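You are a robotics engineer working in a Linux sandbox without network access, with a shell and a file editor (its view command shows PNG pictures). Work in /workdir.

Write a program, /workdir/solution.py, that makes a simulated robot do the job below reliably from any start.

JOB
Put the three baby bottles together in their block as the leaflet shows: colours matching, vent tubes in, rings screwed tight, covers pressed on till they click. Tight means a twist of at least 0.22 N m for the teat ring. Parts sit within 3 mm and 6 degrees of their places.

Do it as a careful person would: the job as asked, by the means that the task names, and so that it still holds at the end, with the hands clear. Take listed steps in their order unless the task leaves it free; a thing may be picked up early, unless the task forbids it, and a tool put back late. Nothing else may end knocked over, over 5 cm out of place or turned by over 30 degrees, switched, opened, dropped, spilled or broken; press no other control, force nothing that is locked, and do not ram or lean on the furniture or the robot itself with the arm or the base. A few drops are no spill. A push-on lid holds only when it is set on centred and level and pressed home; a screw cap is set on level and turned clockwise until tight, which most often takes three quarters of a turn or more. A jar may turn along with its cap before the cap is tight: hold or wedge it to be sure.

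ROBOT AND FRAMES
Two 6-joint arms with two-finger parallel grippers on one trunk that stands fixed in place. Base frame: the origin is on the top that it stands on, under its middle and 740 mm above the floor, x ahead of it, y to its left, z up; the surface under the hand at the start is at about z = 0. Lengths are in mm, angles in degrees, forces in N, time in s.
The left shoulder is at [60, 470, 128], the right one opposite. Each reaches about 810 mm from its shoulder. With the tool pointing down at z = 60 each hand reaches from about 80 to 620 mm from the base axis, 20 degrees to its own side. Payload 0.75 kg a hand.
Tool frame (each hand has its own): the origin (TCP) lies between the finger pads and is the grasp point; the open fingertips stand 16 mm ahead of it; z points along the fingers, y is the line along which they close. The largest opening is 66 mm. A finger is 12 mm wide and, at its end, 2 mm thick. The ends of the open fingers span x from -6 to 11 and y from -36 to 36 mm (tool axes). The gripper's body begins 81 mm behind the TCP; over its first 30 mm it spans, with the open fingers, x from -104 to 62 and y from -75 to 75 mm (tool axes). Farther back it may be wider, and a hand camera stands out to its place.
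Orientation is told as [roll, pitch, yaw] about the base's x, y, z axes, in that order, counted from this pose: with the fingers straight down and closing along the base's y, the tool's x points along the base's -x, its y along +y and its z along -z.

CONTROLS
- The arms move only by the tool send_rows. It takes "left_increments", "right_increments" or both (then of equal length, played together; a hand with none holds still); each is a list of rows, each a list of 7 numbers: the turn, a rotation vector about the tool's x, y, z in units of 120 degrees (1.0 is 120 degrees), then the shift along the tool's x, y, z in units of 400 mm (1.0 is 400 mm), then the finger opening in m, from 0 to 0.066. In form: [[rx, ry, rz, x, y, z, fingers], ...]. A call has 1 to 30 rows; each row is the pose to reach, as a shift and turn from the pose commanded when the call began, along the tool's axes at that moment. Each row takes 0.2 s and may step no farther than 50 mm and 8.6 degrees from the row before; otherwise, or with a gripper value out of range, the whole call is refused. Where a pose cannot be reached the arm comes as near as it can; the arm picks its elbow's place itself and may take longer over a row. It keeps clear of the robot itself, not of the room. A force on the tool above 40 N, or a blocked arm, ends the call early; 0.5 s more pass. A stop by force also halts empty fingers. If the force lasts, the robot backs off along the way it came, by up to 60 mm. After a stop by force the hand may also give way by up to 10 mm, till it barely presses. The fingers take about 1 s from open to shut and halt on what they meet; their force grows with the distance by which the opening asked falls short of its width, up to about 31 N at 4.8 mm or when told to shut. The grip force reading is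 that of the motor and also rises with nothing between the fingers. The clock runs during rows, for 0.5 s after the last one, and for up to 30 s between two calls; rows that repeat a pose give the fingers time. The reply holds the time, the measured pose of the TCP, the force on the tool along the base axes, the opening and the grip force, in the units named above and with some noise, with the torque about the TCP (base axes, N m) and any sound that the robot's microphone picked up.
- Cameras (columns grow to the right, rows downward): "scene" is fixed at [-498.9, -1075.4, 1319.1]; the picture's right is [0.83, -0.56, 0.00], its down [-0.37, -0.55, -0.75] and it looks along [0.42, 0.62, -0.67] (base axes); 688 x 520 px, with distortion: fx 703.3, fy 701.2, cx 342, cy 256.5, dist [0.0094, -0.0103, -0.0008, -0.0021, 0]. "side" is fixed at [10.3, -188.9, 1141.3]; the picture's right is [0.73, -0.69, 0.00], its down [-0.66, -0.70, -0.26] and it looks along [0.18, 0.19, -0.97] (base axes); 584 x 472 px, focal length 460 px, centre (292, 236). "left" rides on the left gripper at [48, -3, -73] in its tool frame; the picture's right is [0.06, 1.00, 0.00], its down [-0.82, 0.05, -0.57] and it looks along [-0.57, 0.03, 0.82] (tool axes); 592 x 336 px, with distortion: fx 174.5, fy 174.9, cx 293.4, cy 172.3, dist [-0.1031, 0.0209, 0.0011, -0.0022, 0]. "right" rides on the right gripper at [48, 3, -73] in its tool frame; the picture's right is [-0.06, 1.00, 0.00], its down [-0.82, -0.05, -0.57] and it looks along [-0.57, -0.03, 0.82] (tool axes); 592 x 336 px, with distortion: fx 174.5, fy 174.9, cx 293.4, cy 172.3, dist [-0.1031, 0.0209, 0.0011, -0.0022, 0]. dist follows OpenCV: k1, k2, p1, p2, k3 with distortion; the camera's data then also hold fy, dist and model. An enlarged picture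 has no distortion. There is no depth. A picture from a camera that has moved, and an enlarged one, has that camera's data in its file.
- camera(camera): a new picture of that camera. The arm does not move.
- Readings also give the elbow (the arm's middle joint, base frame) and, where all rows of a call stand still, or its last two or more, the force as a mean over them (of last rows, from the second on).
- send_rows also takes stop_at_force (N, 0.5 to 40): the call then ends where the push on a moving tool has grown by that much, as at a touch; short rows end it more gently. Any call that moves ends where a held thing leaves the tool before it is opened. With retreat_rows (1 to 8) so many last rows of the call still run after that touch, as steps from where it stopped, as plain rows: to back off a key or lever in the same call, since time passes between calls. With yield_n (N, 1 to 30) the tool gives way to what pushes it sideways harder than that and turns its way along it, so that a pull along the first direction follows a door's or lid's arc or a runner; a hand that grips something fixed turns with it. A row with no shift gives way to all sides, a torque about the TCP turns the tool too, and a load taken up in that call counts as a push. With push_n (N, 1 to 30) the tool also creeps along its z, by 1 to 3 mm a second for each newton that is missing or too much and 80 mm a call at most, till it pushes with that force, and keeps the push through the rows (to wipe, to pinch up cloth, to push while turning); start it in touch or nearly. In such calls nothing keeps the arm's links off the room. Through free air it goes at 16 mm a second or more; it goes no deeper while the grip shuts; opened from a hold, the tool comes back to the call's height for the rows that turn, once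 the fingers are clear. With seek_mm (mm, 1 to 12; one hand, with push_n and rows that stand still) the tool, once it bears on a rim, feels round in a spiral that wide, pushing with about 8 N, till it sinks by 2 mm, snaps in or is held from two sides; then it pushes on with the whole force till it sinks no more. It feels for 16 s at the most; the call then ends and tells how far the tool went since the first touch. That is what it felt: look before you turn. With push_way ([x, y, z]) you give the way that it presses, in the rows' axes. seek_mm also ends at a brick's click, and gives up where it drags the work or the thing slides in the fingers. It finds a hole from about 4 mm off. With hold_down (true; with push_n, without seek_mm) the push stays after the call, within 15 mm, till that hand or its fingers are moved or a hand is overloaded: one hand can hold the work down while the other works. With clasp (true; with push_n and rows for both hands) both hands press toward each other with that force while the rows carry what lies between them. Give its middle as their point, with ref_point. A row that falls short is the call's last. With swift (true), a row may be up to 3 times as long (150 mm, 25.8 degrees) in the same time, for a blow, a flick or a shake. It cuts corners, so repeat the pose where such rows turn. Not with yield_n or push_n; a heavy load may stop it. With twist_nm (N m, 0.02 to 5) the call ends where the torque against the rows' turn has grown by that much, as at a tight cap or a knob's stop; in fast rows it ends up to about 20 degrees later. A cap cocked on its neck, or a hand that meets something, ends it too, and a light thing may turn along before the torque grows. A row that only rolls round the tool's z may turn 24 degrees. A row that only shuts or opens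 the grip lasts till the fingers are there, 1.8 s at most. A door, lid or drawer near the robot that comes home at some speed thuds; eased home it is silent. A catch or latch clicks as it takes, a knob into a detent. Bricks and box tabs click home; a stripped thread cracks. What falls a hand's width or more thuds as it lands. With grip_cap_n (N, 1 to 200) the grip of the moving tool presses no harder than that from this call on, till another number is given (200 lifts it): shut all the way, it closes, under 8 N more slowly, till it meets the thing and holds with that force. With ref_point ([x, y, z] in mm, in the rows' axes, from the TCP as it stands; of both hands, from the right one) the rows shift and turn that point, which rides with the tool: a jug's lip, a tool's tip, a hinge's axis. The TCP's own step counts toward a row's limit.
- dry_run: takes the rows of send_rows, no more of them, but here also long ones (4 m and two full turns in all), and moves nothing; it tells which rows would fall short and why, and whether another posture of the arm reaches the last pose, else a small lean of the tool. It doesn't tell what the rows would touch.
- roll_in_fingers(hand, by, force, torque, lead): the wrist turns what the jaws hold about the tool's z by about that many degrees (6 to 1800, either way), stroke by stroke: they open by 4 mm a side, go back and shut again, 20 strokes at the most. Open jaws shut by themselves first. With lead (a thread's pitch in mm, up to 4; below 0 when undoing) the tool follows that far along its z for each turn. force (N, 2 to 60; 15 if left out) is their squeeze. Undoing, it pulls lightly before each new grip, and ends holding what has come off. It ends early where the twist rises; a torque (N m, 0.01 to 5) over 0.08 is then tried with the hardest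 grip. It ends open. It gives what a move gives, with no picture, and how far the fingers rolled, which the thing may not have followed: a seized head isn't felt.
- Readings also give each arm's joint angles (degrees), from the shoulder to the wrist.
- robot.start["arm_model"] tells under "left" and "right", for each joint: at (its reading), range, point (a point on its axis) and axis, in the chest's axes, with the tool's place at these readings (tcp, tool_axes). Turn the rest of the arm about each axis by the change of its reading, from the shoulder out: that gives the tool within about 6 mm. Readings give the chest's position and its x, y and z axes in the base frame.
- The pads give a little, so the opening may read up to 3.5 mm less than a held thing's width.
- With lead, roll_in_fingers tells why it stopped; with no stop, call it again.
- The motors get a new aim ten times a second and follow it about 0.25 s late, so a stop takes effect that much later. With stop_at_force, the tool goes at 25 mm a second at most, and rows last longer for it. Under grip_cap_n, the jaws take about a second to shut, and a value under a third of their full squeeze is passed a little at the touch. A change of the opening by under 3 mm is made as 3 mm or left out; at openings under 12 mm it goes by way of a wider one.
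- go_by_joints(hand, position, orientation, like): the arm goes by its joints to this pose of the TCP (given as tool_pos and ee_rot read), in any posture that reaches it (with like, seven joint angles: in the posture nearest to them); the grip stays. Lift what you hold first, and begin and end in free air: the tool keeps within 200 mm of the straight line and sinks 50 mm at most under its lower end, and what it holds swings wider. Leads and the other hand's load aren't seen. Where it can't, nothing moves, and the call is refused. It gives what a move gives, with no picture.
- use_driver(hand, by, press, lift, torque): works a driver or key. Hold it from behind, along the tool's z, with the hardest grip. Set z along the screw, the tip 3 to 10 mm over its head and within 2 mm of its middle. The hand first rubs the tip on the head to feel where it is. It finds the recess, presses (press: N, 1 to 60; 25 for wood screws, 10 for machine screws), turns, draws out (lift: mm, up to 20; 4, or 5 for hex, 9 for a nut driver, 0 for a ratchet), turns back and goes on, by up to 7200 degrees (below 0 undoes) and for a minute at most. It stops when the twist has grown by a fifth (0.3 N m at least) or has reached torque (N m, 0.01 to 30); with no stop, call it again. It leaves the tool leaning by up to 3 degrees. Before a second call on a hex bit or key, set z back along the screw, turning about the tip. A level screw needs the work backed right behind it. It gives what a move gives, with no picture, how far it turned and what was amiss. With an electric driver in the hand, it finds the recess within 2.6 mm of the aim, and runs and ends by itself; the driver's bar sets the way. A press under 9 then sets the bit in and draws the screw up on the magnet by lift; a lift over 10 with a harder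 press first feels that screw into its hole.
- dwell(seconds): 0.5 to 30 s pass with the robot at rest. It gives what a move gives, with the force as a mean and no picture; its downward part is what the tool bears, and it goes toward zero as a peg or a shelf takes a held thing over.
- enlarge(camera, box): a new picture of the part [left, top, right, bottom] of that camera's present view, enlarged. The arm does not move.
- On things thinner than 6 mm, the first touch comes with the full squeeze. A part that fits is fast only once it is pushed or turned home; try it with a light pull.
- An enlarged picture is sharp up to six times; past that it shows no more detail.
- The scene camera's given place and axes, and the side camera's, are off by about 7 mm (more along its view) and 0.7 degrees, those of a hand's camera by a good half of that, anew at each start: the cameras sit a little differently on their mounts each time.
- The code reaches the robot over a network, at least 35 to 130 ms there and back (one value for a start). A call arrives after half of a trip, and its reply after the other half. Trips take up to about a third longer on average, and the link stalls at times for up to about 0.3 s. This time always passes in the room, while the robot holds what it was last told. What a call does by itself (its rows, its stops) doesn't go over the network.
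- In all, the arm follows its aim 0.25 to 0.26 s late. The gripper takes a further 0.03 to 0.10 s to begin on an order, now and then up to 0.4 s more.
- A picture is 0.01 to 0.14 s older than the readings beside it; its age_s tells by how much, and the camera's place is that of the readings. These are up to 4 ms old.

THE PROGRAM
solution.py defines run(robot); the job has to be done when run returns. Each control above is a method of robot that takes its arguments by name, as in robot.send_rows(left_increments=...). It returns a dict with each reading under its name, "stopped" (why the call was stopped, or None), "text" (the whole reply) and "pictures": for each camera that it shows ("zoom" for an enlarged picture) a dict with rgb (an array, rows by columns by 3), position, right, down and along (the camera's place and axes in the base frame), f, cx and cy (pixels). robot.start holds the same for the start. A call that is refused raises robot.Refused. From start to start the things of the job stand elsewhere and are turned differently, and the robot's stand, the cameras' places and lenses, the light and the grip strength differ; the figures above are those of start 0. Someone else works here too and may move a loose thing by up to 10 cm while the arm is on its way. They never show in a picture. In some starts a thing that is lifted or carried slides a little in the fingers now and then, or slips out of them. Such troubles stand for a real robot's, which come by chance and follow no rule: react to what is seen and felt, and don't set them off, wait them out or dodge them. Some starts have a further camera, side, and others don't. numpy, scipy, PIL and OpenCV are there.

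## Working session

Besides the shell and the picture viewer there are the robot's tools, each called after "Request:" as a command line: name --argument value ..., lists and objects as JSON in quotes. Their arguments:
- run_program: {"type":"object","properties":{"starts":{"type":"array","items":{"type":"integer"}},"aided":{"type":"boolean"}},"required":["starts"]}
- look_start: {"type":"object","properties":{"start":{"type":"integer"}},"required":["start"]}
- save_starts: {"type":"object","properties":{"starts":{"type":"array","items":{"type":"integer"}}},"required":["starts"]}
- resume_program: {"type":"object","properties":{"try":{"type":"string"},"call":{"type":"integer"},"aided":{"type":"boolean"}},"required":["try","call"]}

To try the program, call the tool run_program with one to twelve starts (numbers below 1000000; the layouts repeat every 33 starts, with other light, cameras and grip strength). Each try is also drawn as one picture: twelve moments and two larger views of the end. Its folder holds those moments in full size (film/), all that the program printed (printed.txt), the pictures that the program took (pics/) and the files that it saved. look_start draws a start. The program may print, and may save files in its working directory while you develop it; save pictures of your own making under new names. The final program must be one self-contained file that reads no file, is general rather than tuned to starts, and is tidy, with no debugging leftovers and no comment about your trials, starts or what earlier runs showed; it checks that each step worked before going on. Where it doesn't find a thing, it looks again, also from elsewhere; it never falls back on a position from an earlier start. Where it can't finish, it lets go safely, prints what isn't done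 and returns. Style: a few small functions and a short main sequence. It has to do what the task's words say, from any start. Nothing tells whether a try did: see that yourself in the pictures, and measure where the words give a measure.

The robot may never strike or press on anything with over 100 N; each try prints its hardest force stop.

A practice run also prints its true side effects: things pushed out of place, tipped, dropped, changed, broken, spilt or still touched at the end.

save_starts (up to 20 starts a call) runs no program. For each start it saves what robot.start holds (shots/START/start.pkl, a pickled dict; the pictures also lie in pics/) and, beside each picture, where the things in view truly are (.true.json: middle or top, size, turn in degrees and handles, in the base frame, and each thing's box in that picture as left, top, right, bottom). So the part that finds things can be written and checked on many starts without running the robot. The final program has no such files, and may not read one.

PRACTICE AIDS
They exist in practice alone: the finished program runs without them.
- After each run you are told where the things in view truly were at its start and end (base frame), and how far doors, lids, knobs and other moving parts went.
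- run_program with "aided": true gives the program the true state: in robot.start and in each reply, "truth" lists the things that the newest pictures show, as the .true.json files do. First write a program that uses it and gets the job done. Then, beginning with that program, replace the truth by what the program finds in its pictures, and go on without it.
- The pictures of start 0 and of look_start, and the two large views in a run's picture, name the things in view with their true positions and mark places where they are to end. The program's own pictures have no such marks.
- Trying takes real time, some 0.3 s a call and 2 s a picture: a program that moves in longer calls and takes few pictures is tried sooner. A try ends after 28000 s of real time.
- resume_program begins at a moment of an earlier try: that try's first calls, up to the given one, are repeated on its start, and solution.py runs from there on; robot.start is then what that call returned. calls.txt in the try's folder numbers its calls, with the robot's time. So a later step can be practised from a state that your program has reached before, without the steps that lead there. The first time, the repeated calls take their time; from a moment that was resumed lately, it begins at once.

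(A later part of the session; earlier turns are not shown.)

View /workdir/v/a.png

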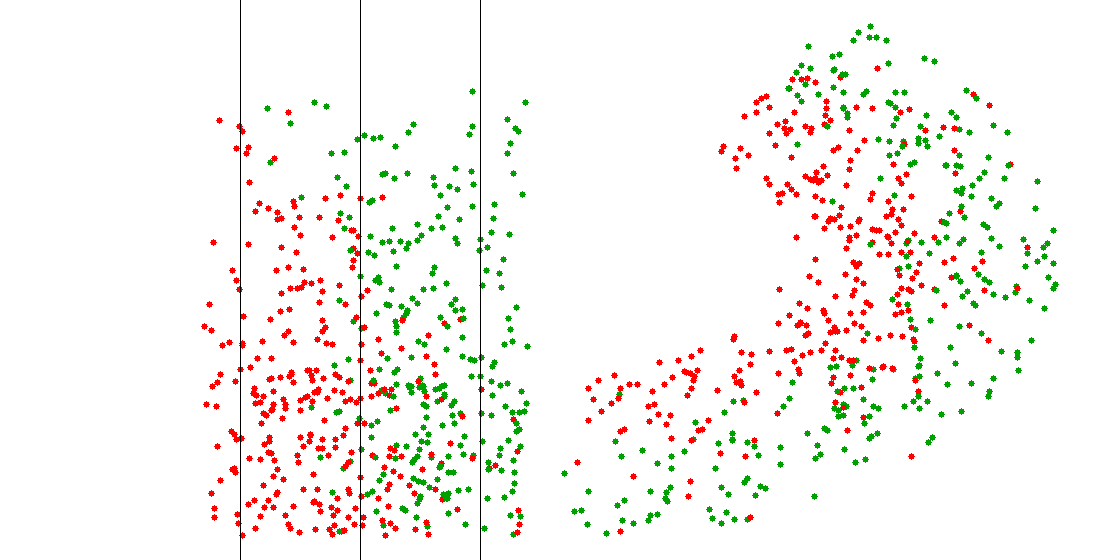

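```bash
cd /workdir; wc -l src/*; cat src/30_arm.py
```

```text
  281 src/10_geom.py
  325 src/20_vision.py
  150 src/30_arm.py
  183 src/40_plan.py
   88 src/45_search.py
  240 src/50_scene.py
  305 src/60_skills.py
   83 src/70_main.py
 1655 total


# ---------------------------------------------------------------- arms

OPEN = 66
JOINT_SIGNS = dict(left=np.array([-1, 1, 1, -1, 1, -1]), right=np.ones(6))
SAG = np.array([0, -.6, -.65, 0, -1.3, 0])
GIVE = np.array([1.33, .216, .23, .73, 1.54, 5.5])
QUIVER, FADE = np.array([.6, 1.8, -1.7, .6, .7, .7]), np.r_[np.linspace(1, .35, 8), 0]
WOBBLE = np.array([.5, .5, .5, .12, .12, .12])


class Trouble(Exception):
    """A step did not work."""


def euler_pose(position, angles):
    roll, pitch, yaw = angles
    return pose(position) @ spin(2, yaw) @ spin(1, pitch) @ spin(0, roll) @ DOWN


class Arm:
    """One arm: its readings, the estimate of where its tool and camera truly are, and its motions."""

    def __init__(self, robot, belief, side):
        self.robot, self.belief, self.side = robot, belief, side
        self.origin = pose(np.add(robot.start['arm_model'][side]['point'][1], robot.start['chest position']))
        self.shoulder = Node(belief, None, self.origin, [4, 3, 3, .3, .3, 0])
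        self.linkage = Linkage(belief, self.shoulder)
        self.tool = Node(belief, self.linkage, np.eye(4), WOBBLE)
        self.q = None
        self.take(robot.start)
        self.mount = inv(self.read) @ camera_pose(robot.start['pictures'][side])
        self.camera = Node(belief, self.tool, self.mount, [3, 3, 4.5, .35, .35, .45])
        self.fingers = Thing(belief, 'fingers', None, self.tool, [.15, .15, .15, .05, .05, .05])
        self.gains = white_balance(robot.start['pictures'][side]['rgb'])
        self.opening, self.held, self.parked, self.heard, self.barred = OPEN, None, False, '', []
        self.aim = self.idle()

    def take(self, reply):
        """Takes in the readings of a reply."""
        side = self.side
        self.gap, self.force = reply[side + '_finger_gap'], norm(np.array(reply[side + '_wrist_force']))
        q = np.delete(reply[side + '_joint angles'], 2) * JOINT_SIGNS[side]
        if self.q is not None:
            keep = np.exp(-norm(q - self.q) / 40)
            self.belief.forget(self.tool.slot, WOBBLE, keep)
            self.tool.local = nudged(np.eye(4), keep * step_between(np.eye(4), self.tool.local))
        read = euler_pose(reply[side + '_tool_pos'], reply[side + '_ee_rot'])
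        finer = joints_for(inv(self.origin) @ read)
        self.q = finer if np.abs(finer - q).max() < .5 else q
        self.stand_at(read)

    def stand_at(self, read):
        self.read = read
        self.linkage.read(self.q, inv(self.origin) @ read)

    def joints(self, T):
        """The joint readings at which the tool truly has these poses."""
        q = joints_for(inv(self.shoulder.local) @ T @ inv(self.tool.local))
        return q - self.linkage.error(self.linkage.load)

    def send(self, aims, **options):
        """Runs through these commanded joint angles, one row each. Tells why the arm stopped early, if it did."""
        for first in range(0, len(aims), 30):
            part = np.array(aims[first:first + 30])
            steps = inv(frames(self.aim)[6]) @ frames(part)[6]
            rows = np.array([[*rotvec(T) / 120, *T[:3, 3] / 400, self.opening / 1000] for T in steps])
            try:
                reply = self.robot.send_rows(**{self.side + '_increments': rows.tolist()}, **options)
            except self.robot.Refused as refusal:
                raise Trouble('a move was refused: %s' % refusal)
            self.aim = part[-1]
            self.take(reply)
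            self.heard += ' '.join(line for line in reply['text'].split('\n') if line.startswith('heard'))
            if 'out of reach' in reply['text'] and norm(step_between(frames(self.aim)[6], frames(self.q)[6])[:3]) > 12:
                self.barred.append(self.aim)
                reply['stopped'] = 'the pose is out of reach'
            if reply['stopped']:
                self.aim = self.idle()
                return reply['stopped']

    def idle(self):
        """The command that holds the arm where it is."""
        return self.q + SAG * gravity_load(self.q)

    def follow(self, path, quivering=False):
        """Moves through these joint readings. A quiver that fades at the end keeps the joints from sticking."""
        if not np.isfinite(path).all():
            raise Trouble('a pose is out of reach')
        aims = [self.aim]
        for q in path:
            goal = q + SAG * gravity_load(q)
            tools = frames(np.linspace(aims[-1], goal, 9))[6]
            pace = max(norm(step_between(a, b).reshape(2, 3) / [[36], [6.5]]).max() for a, b in zip(tools, tools[1:]))
            aims += list(np.linspace(aims[-1], goal, int(8 * pace) + 2)[1:])
        quiver = np.r_[np.full(len(aims) - 1, quivering), FADE]
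        quiver[-2::-2] *= -1
        stopped = self.send(aims[1:] + aims[-1:] * len(FADE) + np.outer(quiver, QUIVER))
        if stopped:
            raise Trouble('the %s arm stopped: %s' % (self.side, stopped))

    def fly(self, path):
        """Follows a path that ends in free air, where the arm shows what its commands truly come to."""
        trust = .5 + .5 * ramp(norm(path[-1] - self.q), 3, 15)
        self.follow(path)
        if self.force > 18:
            raise Trouble('the %s arm has met something' % self.side)
        self.aim = self.aim + trust * (self.idle() - self.aim)

    def line(self, T, stride=22):
        """The joint readings along a straight line to this true pose of the tool."""
        now = self.tool.pose()
        step = step_between(now, T)
        count = int(max(norm(step[:3]) / stride, norm(step[3:]) / 5)) + 1
        return self.joints(np.array([nudged(now, step * (i + 1) / count) for i in range(count)]))

    def miss(self, T, point=(0, 0, 0)):
        """How far a point of the tool frame is from where this pose would have it."""
        return carry(self.tool.pose(), point) - carry(T, point)

    def glide(self, T):
        self.fly(self.line(T))

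    def home_in(self, T, point, within):
        """Glides toward a pose till a point of the tool is this near to its place."""
        for _ in range(2):
            if norm(self.miss(T, point) * (1, 1, .4)) > within:
                self.glide(T)

    def press(self, force, path=None, **options):
        """Presses down with this force, where the arm stands or all along a path of joint angles."""
        def aim(q):
            points, axes = joint_axes(q)
            torques = (np.cross(frames(q)[6][:3, 3] - points, -force / 1000 * UP) * axes).sum(1)
            return q + SAG * gravity_load(q) + GIVE * torques

        aims = np.linspace(self.aim, aim(self.q), 4)[1:] if path is None else [aim(q) for q in path]
        return self.send(aims, **options)

    def open_to(self, opening):
        self.opening = opening
        for _ in range(4):
            self.send([self.aim])
            if abs(self.gap - opening) < 3:
                break

    def shut(self, squeeze):
        self.opening = 0
        self.send([self.aim], grip_cap_n=squeeze)
```

```bash
cd /workdir; cat src/60_skills.py src/70_main.py
```

```text
# ---------------------------------------------------------------- picking and placing

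class Hold:
    """A way to hold a part: the fingertips' height on it, its width there, the opening before and the squeeze."""

    def __init__(self, tips, width, opening, squeeze, leans=range(-60, 61, 10)):
        self.width, self.opening, self.squeeze = width, opening, squeeze
        self.grips = np.array([grip(tips, lean) for lean in leans])


ACROSS = (-110, -90, -70, 70, 90, 110)
HOLDS = dict(bottle=[Hold(96, 37, 58, 200, range(-30, 61, 10))], ring=[Hold(4, 49.5, 66, 200)], cover=[Hold(14, 48, 66, 16)],
             tube=[Hold(75.5, 14, 27, 18)] + [Hold(z, 7.6, 24, 18, ACROSS) for z in (12, 30, 48)])
# How a part goes onto its seat: the seat's height in the holder, the height on the part of what has to line up,
# the heights above the seat at which the hand pauses in the free, and those by which it feels its way down.
SEATS = dict(bottle=(8, 0, (50, 28), (18, 13, -2)), tube=(41.5, 70.5, (90, 6), (-1,)),
             ring=(105.5, 0, (45, 15), (5.5, 2.5, -2)), cover=(11, 0, (60, 14), (3.5, -1)))
ON_TABLE = (50, 9), (1, -3)
# How a part feels round on the rim of its seat, and where it is tried afresh.
SPIRAL = circle(1, 0, 7)[np.arange(20) % 7] * np.linspace(1, 4, 20)[:, None]
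HOPS = np.vstack([np.zeros((2, 3)), circle(2.5, 0, 5)])


def sight(scene, arm, thing):
    """Looks at a thing that the hand works on, and makes sure that it shows."""
    scene.look(arm)
    if not thing.seen:
        scene.doubt(thing)
        raise Trouble('a %s is not where it was' % thing.kind)


def check_load(scene, arm):
    """Makes sure that the held part is still there, and sees how it sits in the fingers."""
    if arm.gap < 3:
        raise Trouble('a %s has slipped' % arm.held.kind)
    scene.shake(arm.held, .3)
    scene.look(arm)


def near(arm, T):
    off = step_between(arm.tool.pose(), T)
    return norm(off[:3]) < 7 and norm(off[3:]) < 2.5


def reach_for(scene, arm, thing, tool, opening):
    """Brings the open fingers round a thing, to a tool pose that keeps to it as its estimate improves."""
    before = thing.pose()
    target = lambda back: like(before, thing.pose()) @ inv(before) @ tool @ pose(-back * UP)
    arm.opening = opening
    scene.go(arm, target(HOVER))
    sight(scene, arm, thing)
    if not near(arm, target(HOVER)):
        arm.glide(target(HOVER))
        sight(scene, arm, thing)
    others = scene.obstacles(thing)
    if clearance(arm, arm.joints(np.array([target(back) for back in (30, 12, 0)])), others, opening)[0].min() < 0:
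        raise Trouble('a %s is hemmed in' % thing.kind)
    arm.glide(target(22))
    sight(scene, arm, thing)
    arm.home_in(target(0), PINCH, 1.6)


def pick(scene, arm, thing, hold, tool, lift):
    reach_for(scene, arm, thing, tool, hold.opening)
    thing.handled = True
    arm.shut(hold.squeeze)
    if not hold.width - 4.5 < arm.gap < hold.width + 2.5:
        scene.shake(thing, 2)
        scene.doubt(thing)
        raise Trouble('the fingers missed a %s' % thing.kind)
    scene.grasp(arm, thing)
    arm.heard = ''
    arm.glide(shifted(arm.tool.pose(), lift))
    check_load(scene, arm)


def lower(arm, T, point, heights, stir=False):
    """Goes down toward a tool pose in steps, till something stops the load. Tells how far above it that is."""
    above = lambda: arm.miss(T, point)[2]
    for height in heights:
        arm.follow(arm.line(shifted(T, height * UP), 2.5), True)
        blocked = above()
        if blocked > max(height, 1) + 1.8:
            if stir:
                arm.follow(arm.joints(shifted(T, np.vstack([SPIRAL, 0 * UP]) + (blocked - 2.8) * UP)), True)
            if above() > blocked - 1.5:
                break
    return above()


def put(scene, arm, holder, seat, tool):
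    """Sets the held part down on a seat in the holder's frame, or on the table, and lets go."""
    thing = arm.held
    mate, (high, low), steps = SEATS[thing.kind][1:] if holder else (MIDDLE[thing.kind], *ON_TABLE)
    target = lambda shift: shifted(like(thing.pose(), holder.pose() @ seat if holder else seat) @ inv(thing.local), shift)
    point = lambda: carry(thing.local, mate * UP)
    scene.go(arm, shifted(tool, high * UP))
    check_load(scene, arm)
    if holder and scene.block.shown > .18 and not (holder.seen or scene.block.seen):
        sight(scene, arm, scene.block)
    if not near(arm, target(high * UP)):
        arm.glide(target(high * UP))
        check_load(scene, arm)
    for tries, aside in enumerate(HOPS):
        arm.glide(target(low * UP + aside))
        check_load(scene, arm)
        arm.home_in(target(low * UP + aside), point(), 1.2)
        if lower(arm, target(aside), point(), steps, holder) < 3.3 + tries / 4 or not holder:
            let_go(scene, arm, holder)
            return sight(scene, arm, thing)
    raise Trouble('a %s does not go onto its seat' % thing.kind)


def let_go(scene, arm, holder=None):
    """Stops pressing, opens the fingers and draws them back."""
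    arm.press(0)
    if arm.held:
        scene.release(arm, holder)
    arm.open_to(min(arm.gap + 16, OPEN))
    arm.glide(arm.tool.pose() @ pose(-HOVER * UP))


class Errand:
    """Taking one part to a seat: in one grasp, or else with a stop on the table."""
    STOPOVER = 9

    def __init__(self, scene, thing, holder):
        self.scene, self.thing, self.holder = scene, thing, holder
        x = scene.pocket(thing.colour) if holder is scene.block else 0
        self.seat, self.holds = pose((x, 0, SEATS[thing.kind][0])), HOLDS[thing.kind]
        self.goal, self.obstacles = holder.pose() @ self.seat, scene.obstacles(thing)
        self.rise = SEATS[thing.kind][2][0] * UP
        self.lift = self.rise if thing.parent else 55 * way_out(thing.kind, thing.pose(), self.obstacles)

    def costs(self, T, lift):
        """The cost of meeting the part at T, for each arm and grip."""
        return np.array([np.concatenate([visits(arm, T, hold.grips, lift, hold.opening, self.obstacles)[0].min(1)
                                         for hold in self.holds]) for arm in self.scene.arms])

    def first(self):
        return self.costs(self.thing.pose(), self.lift)

    def last(self):
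        return self.costs(self.goal, self.rise)

    def stopovers(self):
        """Poses on the table: each with the costs of meeting the part there and of taking it on from there."""
        lying = self.thing.kind == 'tube'
        rests = spin(2, np.arange(0, 360, 60)) @ resting('tube', RESTS['tube'][1]) if lying else [np.eye(4)]
        poses = [shifted(rest, spot) for spot in free_spots(self.obstacles, 6 if lying else 12) for rest in rests]
        there = [self.costs(T, ON_TABLE[0][0] * UP) for T in poses]
        return [(T, costs, (costs + self.last).min() + self.STOPOVER) for T, costs in zip(poses, there)]

    def fetch(self):
        """Picks the part up with the arm and grasp that make the whole errand easiest, and returns that arm."""
        total = self.first + self.last
        if total.min() > self.first.min() + self.last.min() + self.STOPOVER:
            total = np.min([total] + [self.first + costs + rest for _, costs, rest in self.stopovers], 0)
        if not np.isfinite(total.min()):
            self.scene.doubt(self.thing)
            raise Trouble('a %s cannot be grasped' % self.thing.kind)
        side, index = np.unravel_index(np.argmin(total), total.shape)
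        arm, (hold, chosen) = self.scene.arms[side], [(hold, g) for hold in self.holds for g in hold.grips][index]
        costs, tools = visits(arm, self.thing.pose(), chosen[None], self.lift, hold.opening, self.obstacles)
        self.thing.holder, self.thing.seat = self.holder, self.seat
        pick(self.scene, arm, self.thing, hold, tools[0, np.argmin(costs)], self.lift)
        return arm

    def deliver(self, arm, aside=False):
        """Puts the held part on its seat if this grasp allows it, else aside on the table."""
        def option(holder, seat, T, lift, rest):
            costs, tools = visits(arm, T, inv(self.thing.local)[None], lift, arm.gap + 16, self.obstacles)
            costs = costs[0] + (np.nan_to_num(arm.joints(tools[0])[:, 5] - arm.q[5]) / 200) ** 2
            return costs.min() + rest, holder, seat, tools[0, np.argmin(costs)]

        options = [option(self.holder, self.seat, self.goal, self.rise, np.inf if aside else 0)]
        if options[0][0] > 2 * self.STOPOVER:
            options += [option(None, T, T, ON_TABLE[0][0] * UP, min(rest, 99)) for T, _, rest in self.stopovers]
        cost, *where = min(options, key=lambda option: option[0])
        if not np.isfinite(cost):
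            raise Trouble('there is nowhere to put a %s' % self.thing.kind)
        put(self.scene, arm, *where)

    def done(self):
        """Whether the part sits squarely on its seat."""
        thing, mate = self.thing, SEATS[self.thing.kind][1] * UP
        if thing.parent is not self.holder:
            return False
        off = inv(self.seat) @ thing.local
        if (carry(off, mate) - mate)[2] > 4 or tilt(off) > 5:
            return False
        if thing.kind in ('bottle', 'tube'):
            self.scene.settle(thing, self.seat, 1.5 if thing.kind == 'bottle' else 20)
        return norm((thing.local - self.seat)[:2, 3]) < (1.8 if thing.kind == 'tube' else 4)


def install(scene, thing, holder):
    """Takes a part to its seat on the holder."""
    for _ in range(4):
        errand = Errand(scene, thing, holder)
        if errand.done():
            return
        errand.deliver(next((arm for arm in scene.arms if arm.held is thing), None) or errand.fetch())
    raise Trouble('a %s does not sit right' % thing.kind)


# ---------------------------------------------------------------- screwing and pressing

TIGHT_HEIGHT, TIGHT_TWIST, FULL_TURN = 100.5, .25, 640


def stroke_for(scene, ring):
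    """The arm, grip, first tool pose and angle of the longest clockwise stroke on a ring."""
    options = []
    for arm, lean in itertools.product(scene.arms, (0, -8, 8, -16, 16, -26, 26)):
        held = grip(14.5, lean, (.5, 0, 13))
        costs, tools = (a[0, ::-1] for a in visits(arm, aligned(ring.pose(), UP), held[None], 0 * UP, 58,
                                                   scene.obstacles(ring)))
        q = arm.joints(tools)
        onward = (costs < 30) & np.roll(costs < 30, -1) & (np.abs(np.roll(q, -1, 0) - q).max(1) < 30)
        steps = [np.argmin(np.r_[np.roll(onward, -i), False]) for i in range(len(q))]
        first = np.argmax(steps)
        if steps[first] >= 4:
            merit = min(steps[first], 20) - abs(lean) - np.median(np.roll(costs, -first)[:steps[first]])
            options.append((merit - arm.parked, arm, held, tools[first], 10 * steps[first]))
    if not options:
        raise Trouble('a ring is out of reach')
    return max(options, key=lambda option: option[0])[1:]


def swing(T, held, angle, pace):
    """Tool poses that turn clockwise from T about the axis of what the tool grips."""
    return T @ inv(held) @ spin(2, -np.linspace(0, angle, int(angle / pace) + 2)) @ held


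def grip_ledge(arm):
    """Shuts the fingers on the narrow upper part of a ring, so that their tips stand just over its wide part."""
    for _ in range(3):
        arm.shut(200)
        if 39 < arm.gap < 45.5:
            return
        rise = 3 if arm.gap > 42 else -3
        arm.open_to(58)
        arm.glide(shifted(arm.tool.pose(), rise * UP))
    raise Trouble('the fingers missed a ring')


def stroke(arm, held, angle, firm):
    """Turns a ring once and goes back. The push on it wedges the bottle. Tells whether it resisted the twist."""
    grip_ledge(arm)
    start, force = arm.tool.pose(), 35 if firm else 18
    arm.press(force)
    path = joints_for(swing(frames(arm.q)[6], held, angle, 2 if firm else 7)[1:])
    stopped = arm.press(force, path, **(dict(twist_nm=TIGHT_TWIST) if firm else {}))
    arm.press(0)
    arm.open_to(58)
    start[2, 3] = arm.tool.place()[2] + .5
    arm.fly(arm.joints(swing(start, held, 0 if stopped and firm else angle, 20)[::-1]))
    arm.home_in(start, PINCH, 1.6)
    return 'torque' in (stopped or '')


def screw(scene, ring):
    """Turns a ring down its thread, and on till it has twice withstood the twist of a tight one."""
    if not ring.turned:
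        scene.settle(ring, ring.seat, 1)
    arm, held, tool, span = stroke_for(scene, ring)
    reach_for(scene, arm, ring, tool, 58)
    while ring.turned < FULL_TURN:
        angle = min(span, FULL_TURN - ring.turned)
        ring.turned += angle
        stroke(arm, held, angle, False)
    withstood = 0
    for _ in range(8):
        withstood += withstood < 2 and stroke(arm, held, min(span, 60), True)
    scene.expect(ring, ring.parent, like(ring.local, pose((TIGHT_HEIGHT + 1.5) * UP)), [.7, .7, 3, 2, 2, 1])
    let_go(scene, arm)
    sight(scene, arm, ring)
    if withstood < 2 or ring.local[2, 3] > TIGHT_HEIGHT + 3 or tilt(ring.local) > 5:
        raise Trouble('a ring is not tight')
    scene.settle(ring, pose(TIGHT_HEIGHT * UP), .4)


def click_on(scene, cover):
    """Presses on a cover with the shut fingertips, harder and harder, till it clicks."""
    grips = np.array([grip(53, lean, (3.2, 0, FINGERTIP)) for lean in range(-30, 31, 10)])
    options = [(*visits(arm, cover.pose(), grips, 0 * UP, 0, scene.obstacles(cover)), arm) for arm in scene.arms]
    costs, tools, arm = min(options, key=lambda option: option[0].min() + 2 * option[2].parked)
    clicked = lambda: any('snap' in each.heard for each in scene.arms)
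    reach_for(scene, arm, cover, tools[np.unravel_index(np.argmin(costs), costs.shape)], 0)
    lower(arm, arm.tool.pose(), PINCH, (-6, -10))
    for force in (16, 25, 34):
        if not clicked():
            arm.press(force)
    let_go(scene, arm)
    scene.shake(cover, 1)
    sight(scene, arm, cover)
    if not clicked():
        raise Trouble('a cover does not click on')
    scene.settle(cover, cover.seat, .4)


# ---------------------------------------------------------------- the job

HOLDERS = dict(bottle='block', tube='bottle', ring='bottle', cover='ring')
FASTENINGS = dict(ring=screw, cover=click_on)


def choose(scene, kind):
    """The part of this kind to do next, and its holder: the one that has been begun, or else the easiest."""
    parts = [part for part in scene.parts(kind) if not part.fitted]
    for part in parts:
        if part.handled:
            return part, part.holder
    taken = [part.holder for part in scene.parts(kind) if part.fitted]
    holders = [scene.block] * 3 if kind == 'bottle' else [h for h in scene.parts(HOLDERS[kind]) if h not in taken]
    errands = [Errand(scene, part, holder) for part, holder in zip(parts, holders)]
    costs = np.array([[min((a.first + b.last).min(), 30) for b in errands] for a in errands])
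    each = range(len(parts))
    orders = [each] if kind in ('bottle', 'ring') else itertools.permutations(each)
    order = min(orders, key=lambda order: costs[each, order].sum())
    first = np.argmin(costs[each, order])
    return parts[first], holders[order[first]]


def fit_next(scene, kind):
    locate(scene)
    part, holder = choose(scene, kind)
    install(scene, part, holder)
    if kind in FASTENINGS:
        FASTENINGS[kind](scene, part)
    part.fitted = True
    for arm in scene.arms:
        arm.heard = ''


def recover(scene):
    """Gets the hands clear after a step has failed, and notes what has slipped out of them."""
    for arm in scene.arms:
        if arm.held and arm.gap < 3:
            scene.lose(arm.held)
            arm.held = None
        if not arm.parked:
            with contextlib.suppress(Trouble):
                if arm.held:
                    arm.press(0)
                    arm.glide(shifted(arm.tool.pose(), 30 * UP))
                else:
                    let_go(scene, arm)


def insist(scene, kind):
    """Fits one more part of a kind, in several tries if need be."""
    for tries_left in range(7, -1, -1):
        try:
            return fit_next(scene, kind)
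        except Trouble as trouble:
            recover(scene)
            if isinstance(trouble, Missing) or not tries_left:
                raise


def withdraw(scene):
    """Sets down what a hand still holds, and takes both hands out of the way."""
    for arm in scene.arms:
        with contextlib.suppress(Trouble):
            if arm.held:
                Errand(scene, arm.held, arm.held.holder).deliver(arm, aside=True)
        with contextlib.suppress(Trouble):
            if not arm.parked:
                scene.park(arm)


def run(robot):
    scene = Scene(robot)
    try:
        for kind in ('bottle', 'tube', 'ring', 'cover'):
            for _ in COLOURS:
                insist(scene, kind)
    except Trouble as trouble:
        print('Stopped, because %s.' % trouble)
        print('Not fitted:', ', '.join(part.colour + ' ' + part.kind for part in scene.things[3:] if not part.fitted))
    withdraw(scene)
```

```bash
cd /workdir; cat src/50_scene.py
```

```text
# ---------------------------------------------------------------- the scene

# The spread of a thing that has just been found, and the play of a thing, by how it rests.
FLAT, ANYHOW = [40, 40, .3, .1, .1, 20], [40, 40, 5, 5, 5, 20]
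SLIDING, TUMBLING, SEATED = np.array([(2, 2, 0, 0, 0, 1), (2, 2, 1.5, 1.5, 1.5, 1), (.5, .5, 0, 0, 0, 0)])
GRIPPED = np.array([1.5, .5, 1.5, 1, 2.5, 1])
SURE = 2


class Scene:
    """The arms, and all that is known about the things on the table."""

    def __init__(self, robot):
        self.robot, self.belief = robot, Belief()
        self.arms = [Arm(robot, self.belief, side) for side in ('left', 'right')]
        kinds = ([('block', 'wood'), ('stand', 'white'), ('leaflet', 'white')]
                 + [(kind, colour) for kind in ('bottle', 'ring') for colour in COLOURS]
                 + [('tube', 'blue'), ('cover', 'white')] * 3)
        self.things = [Thing(self.belief, kind, colour) for kind, colour in kinds]
        self.block, self.stand, self.leaflet = self.things[:3]
        self.sought, self.marks = list(self.things), np.zeros((len(POCKETS), len(COLOURS)))

    def parts(self, kind):
        return [thing for thing in self.things if thing.kind == kind]

    def lose(self, thing):
        thing.attach(None, thing.pose(), ANYHOW)
        thing.credit = 0

    def doubt(self, thing):
        """Marks a thing to be looked at again."""
        thing.credit = min(thing.credit, 1)

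    def shake(self, thing, amount):
        self.belief.loosen(thing.slot, amount * thing.play)

    def grasp(self, arm, thing):
        """Notes that the fingers have shut on a part, which centres it between them."""
        local = inv(arm.tool.pose()) @ thing.pose()
        local = aligned(local, unit(local[:3, 2] * (1, 0, 1)))
        local[1, 3] = 0
        thing.attach(arm.tool, local, [1, .3, 1, .5, 1.5, .5])
        arm.held, thing.play, thing.credit = thing, GRIPPED, SURE + 1

    def expect(self, thing, parent, local, sigma):
        thing.attach(parent, local, sigma)
        thing.play = TUMBLING

    def release(self, arm, holder):
        thing, arm.held = arm.held, None
        local = inv(holder.pose()) @ thing.pose() if holder else thing.pose()
        self.expect(thing, holder, local, [1.5, 1.5, 2, 2, 2, 2])

    def settle(self, thing, seat, slack):
        """Notes that a part rests level on its seat, about this near to its middle."""
        self.belief.observe(thing, thing.parent, like(thing.local, seat), np.diag([1 / slack] * 2 + [5, 8, 8, 0]))
        thing.play = SEATED

    def others(self, *left_out):
        return [(thing.kind, thing.pose()) for thing in self.things if thing.known() and thing not in left_out]

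    def obstacles(self, *left_out):
        fixed = [('mast', pose((-10, 0, 0)))] + [('shoulder', arm.origin) for arm in self.arms]
        return fixed + self.others(*left_out, *[arm.held for arm in self.arms])

    def look(self, arm, box=None, wanted=()):
        """Takes a picture, follows the known things in it and searches it for the wanted ones."""
        reply = self.robot.enlarge(camera=arm.side, box=box) if box else self.robot.camera(camera=arm.side)
        picture = reply['pictures']['zoom' if box else arm.side]
        arm.stand_at(camera_pose(picture) @ inv(arm.mount))
        view = View(picture, arm.camera, arm.gains)
        if not arm.held and not box:
            arm.fingers.gap = arm.gap
            fit = Fit(view, arm.fingers, arm.fingers.pose(), self.belief.spread(arm.fingers, arm.camera), [])
            if fit.share > .5:
                self.accept(view, arm.fingers, fit)
        view.cover_fingers(arm.tool.pose(), arm.gap)
        for thing in self.things:
            thing.shown, thing.seen = 0, False
        near = [thing for thing in self.things if thing.known() and norm(thing.place() - view.eye) < 650]
        if np.trace(self.belief.spread(arm.camera)[3:, 3:]) > 1.5:
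            near.sort(key=lambda thing: -self.fit(view, thing).worth(thing))
        for thing in filter(Thing.known, near):
            self.follow(view, thing)
        self.discover(view, [thing for thing in wanted if not thing.credit])
        if self.block.seen and not any(bottle.handled for bottle in self.parts('bottle')):
            self.read_marks(view)
        return view

    def accept(self, view, thing, fit):
        self.belief.observe(thing, view.camera, fit.seen, fit.root)
        view.update()
        thing.seen = True

    def fit(self, view, thing, plays=1):
        spread = self.belief.spread(thing, view.camera) + np.diag((plays * thing.play + [.7, .7, .7, .3, .3, .3]) ** 2)
        return Fit(view, thing, thing.pose(), spread, self.others(thing))

    def follow(self, view, thing):
        """Fits a thing near where it is believed to be, or else a little farther off, and keeps count of its credit."""
        self.shake(thing, .05)
        fit, convincing = self.fit(view, thing), CONVINCING[thing.kind]
        if fit.share < convincing and fit.shown > .4 and norm(thing.place() - view.eye) < 280:
            wide = self.fit(view, thing, 4)
            fit = wide if wide.share > max(.92 * convincing, fit.share + .12) else fit
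        thing.shown = fit.shown
        enough = convincing * (.6 if thing.parent else .75 if thing.credit >= SURE else .92)
        if fit.share > enough and fit.met > 12 and fit.stretch < 5:
            surprise = self.belief.surprise(thing, view.camera, fit.seen, fit.root)
            if surprise > 4:
                self.shake(thing, 2)
                surprise = self.belief.surprise(thing, view.camera, fit.seen, fit.root)
            fit.root /= max(surprise / 3.5, 1) ** 2
            self.accept(view, thing, fit)
            if norm(view.eye - thing.seen_from) > 60 and fit.shown > .45:
                thing.credit, thing.seen_from = min(thing.credit + 1, SURE + 1), view.eye
        elif fit.shown > .55 and unit(view.eye - thing.place())[2] > .6:
            if not thing.parent or thing.credit < SURE:
                thing.credit -= 1
                if not thing.credit:
                    self.lose(thing)

    def discover(self, view, wanted):
        """Searches a picture for things whose places are unknown."""
        hopeless = set()
        for thing in wanted:
            if thing.handled and self.find_on_seat(view, thing) or (thing.kind, thing.colour) in hopeless:
                continue
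            leans = RESTS[thing.kind] if thing.handled or thing.kind == 'tube' else [0]
            riders = [(part.kind, inv(thing.pose()) @ part.pose()) for part in self.things if part.rides_on(thing)]
            fit = search(view, thing, self.others(), leans, riders)
            if fit:
                thing.attach(None, fit.guess, ANYHOW if len(leans) > 1 else FLAT)
                thing.credit, thing.seen_from, thing.play = 1, view.eye, TUMBLING if len(leans) > 1 else SLIDING
                self.accept(view, thing, fit)
            else:
                hopeless.add((thing.kind, thing.colour))

    def find_on_seat(self, view, thing):
        """Whether a part that was lost near its seat shows on it, if only askew."""
        guess = thing.holder.pose() @ thing.seat @ pose(4 * UP)
        if not thing.holder.known() or norm(thing.place() - guess[:3, 3]) > 80:
            return False
        fit = Fit(view, thing, guess, np.diag([5, 5, 6, 8, 8, 1]) ** 2, self.others())
        if fit.share > .9 * CONVINCING[thing.kind] and fit.shown > .5 and fit.stretch < 4:
            self.expect(thing, thing.holder, inv(thing.holder.pose()) @ guess, ANYHOW)
            thing.credit, thing.seen_from = 1, view.eye
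            self.accept(view, thing, fit)
        return thing.seen

    def read_marks(self, view):
        """Adds up which colours show on the block's top beside each pocket."""
        for votes, x in zip(self.marks, POCKETS):
            points = carry(self.block.pose(), [(x + dx, y, 30) for dx in range(-20, 21, 5) for y in (-37, 37)])
            for kind, T in self.others(self.block):
                points = points[~blocks_view(kind, T, points, view.eye)]
            pixels = view.project(points)
            votes += [sample(view.share(colour) * view.open, pixels).sum() for colour in COLOURS]

    def pocket(self, colour):
        """Where the pocket that is marked with this colour lies along the block."""
        order = max(itertools.permutations(range(3)), key=lambda order: self.marks[order, range(3)].sum())
        return POCKETS[order[COLOURS.index(colour)]]

    def go(self, arm, T):
        """Takes a hand to a pose by a free way, with the other arm parked."""
        for other in self.arms:
            if other is not arm and not other.parked:
                self.park(other)
        self.travel(arm, T)

    def travel(self, arm, T):
        arm.parked = False
        ceiling = 135 if self.leaflet.credit else 280
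        for _ in range(2):
            arm.fly(route(arm, T, self.obstacles(), ceiling))
            if norm(arm.miss(T)) < 14:
                return
        raise Trouble('the %s arm did not get there' % arm.side)

    def park(self, arm):
        self.travel(arm, pose(arm.origin[:3, 3] + (210, 0, 190)) @ DOWN)
        arm.parked = True


# ---------------------------------------------------------------- looking round

ZOOMS = ([40, 0, 336, 168], [256, 0, 552, 168])
SPOTS = ((230, 60), (380, 260), (470, 480), (250, 520), (130, 290))


class Missing(Trouble):
    """Something is nowhere to be found."""


def inspect(scene, spot, turn=0, height=310, arms=None):
    """Looks at a spot from above, with the arm that does so most easily, and searches for what is missing."""
    def stance(arm):
        x, y = spot[:2] - arm.origin[:2, 3]
        return (*vantage(arm, spot, np.arctan2(y, x) / DEG + turn, height, scene.obstacles()), arm)

    cost, T, arm = min(map(stance, arms or scene.arms), key=lambda option: option[0] + option[2].parked)
    if np.isfinite(cost):
        scene.go(arm, T)
        for box in (None, *ZOOMS):
            scene.look(arm, box, scene.sought)


def survey(scene, turn):
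    """Looks all over the table, for as long as something is missing."""
    for arm, side in zip(scene.arms, (1, -1)):
        for x, y in SPOTS:
            if not all(thing.credit for thing in scene.sought):
                inspect(scene, np.array([x, side * y, 0.]), turn * side, arms=[arm])


def confirm(scene, turn):
    """Looks at the last known place of each thing that is in doubt."""
    for thing in scene.sought:
        if thing.credit < SURE and thing.seen_from.any():
            inspect(scene, carry(thing.pose(), MIDDLE[thing.kind] * UP) * (1, 1, 0), turn, 310 if thing.parent else 270)


def locate(scene):
    """Makes sure of the place of every thing, by looking from more and more sides."""
    for turn in (0, 70, -70, 140, -140):
        confirm(scene, turn + 45)
        confirm(scene, turn - 45)
        survey(scene, turn)
        if all(thing.credit >= SURE for thing in scene.sought):
            return
        if turn:
            scene.sought = [thing for thing in scene.sought if thing.credit or thing.kind not in ('stand', 'leaflet')]
    missing = {thing.kind for thing in scene.sought if not thing.credit}
    if missing:
        raise Missing('a %s is nowhere to be seen' % ' and a '.join(missing))
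    for thing in scene.sought:
        thing.credit = max(thing.credit, SURE)
```

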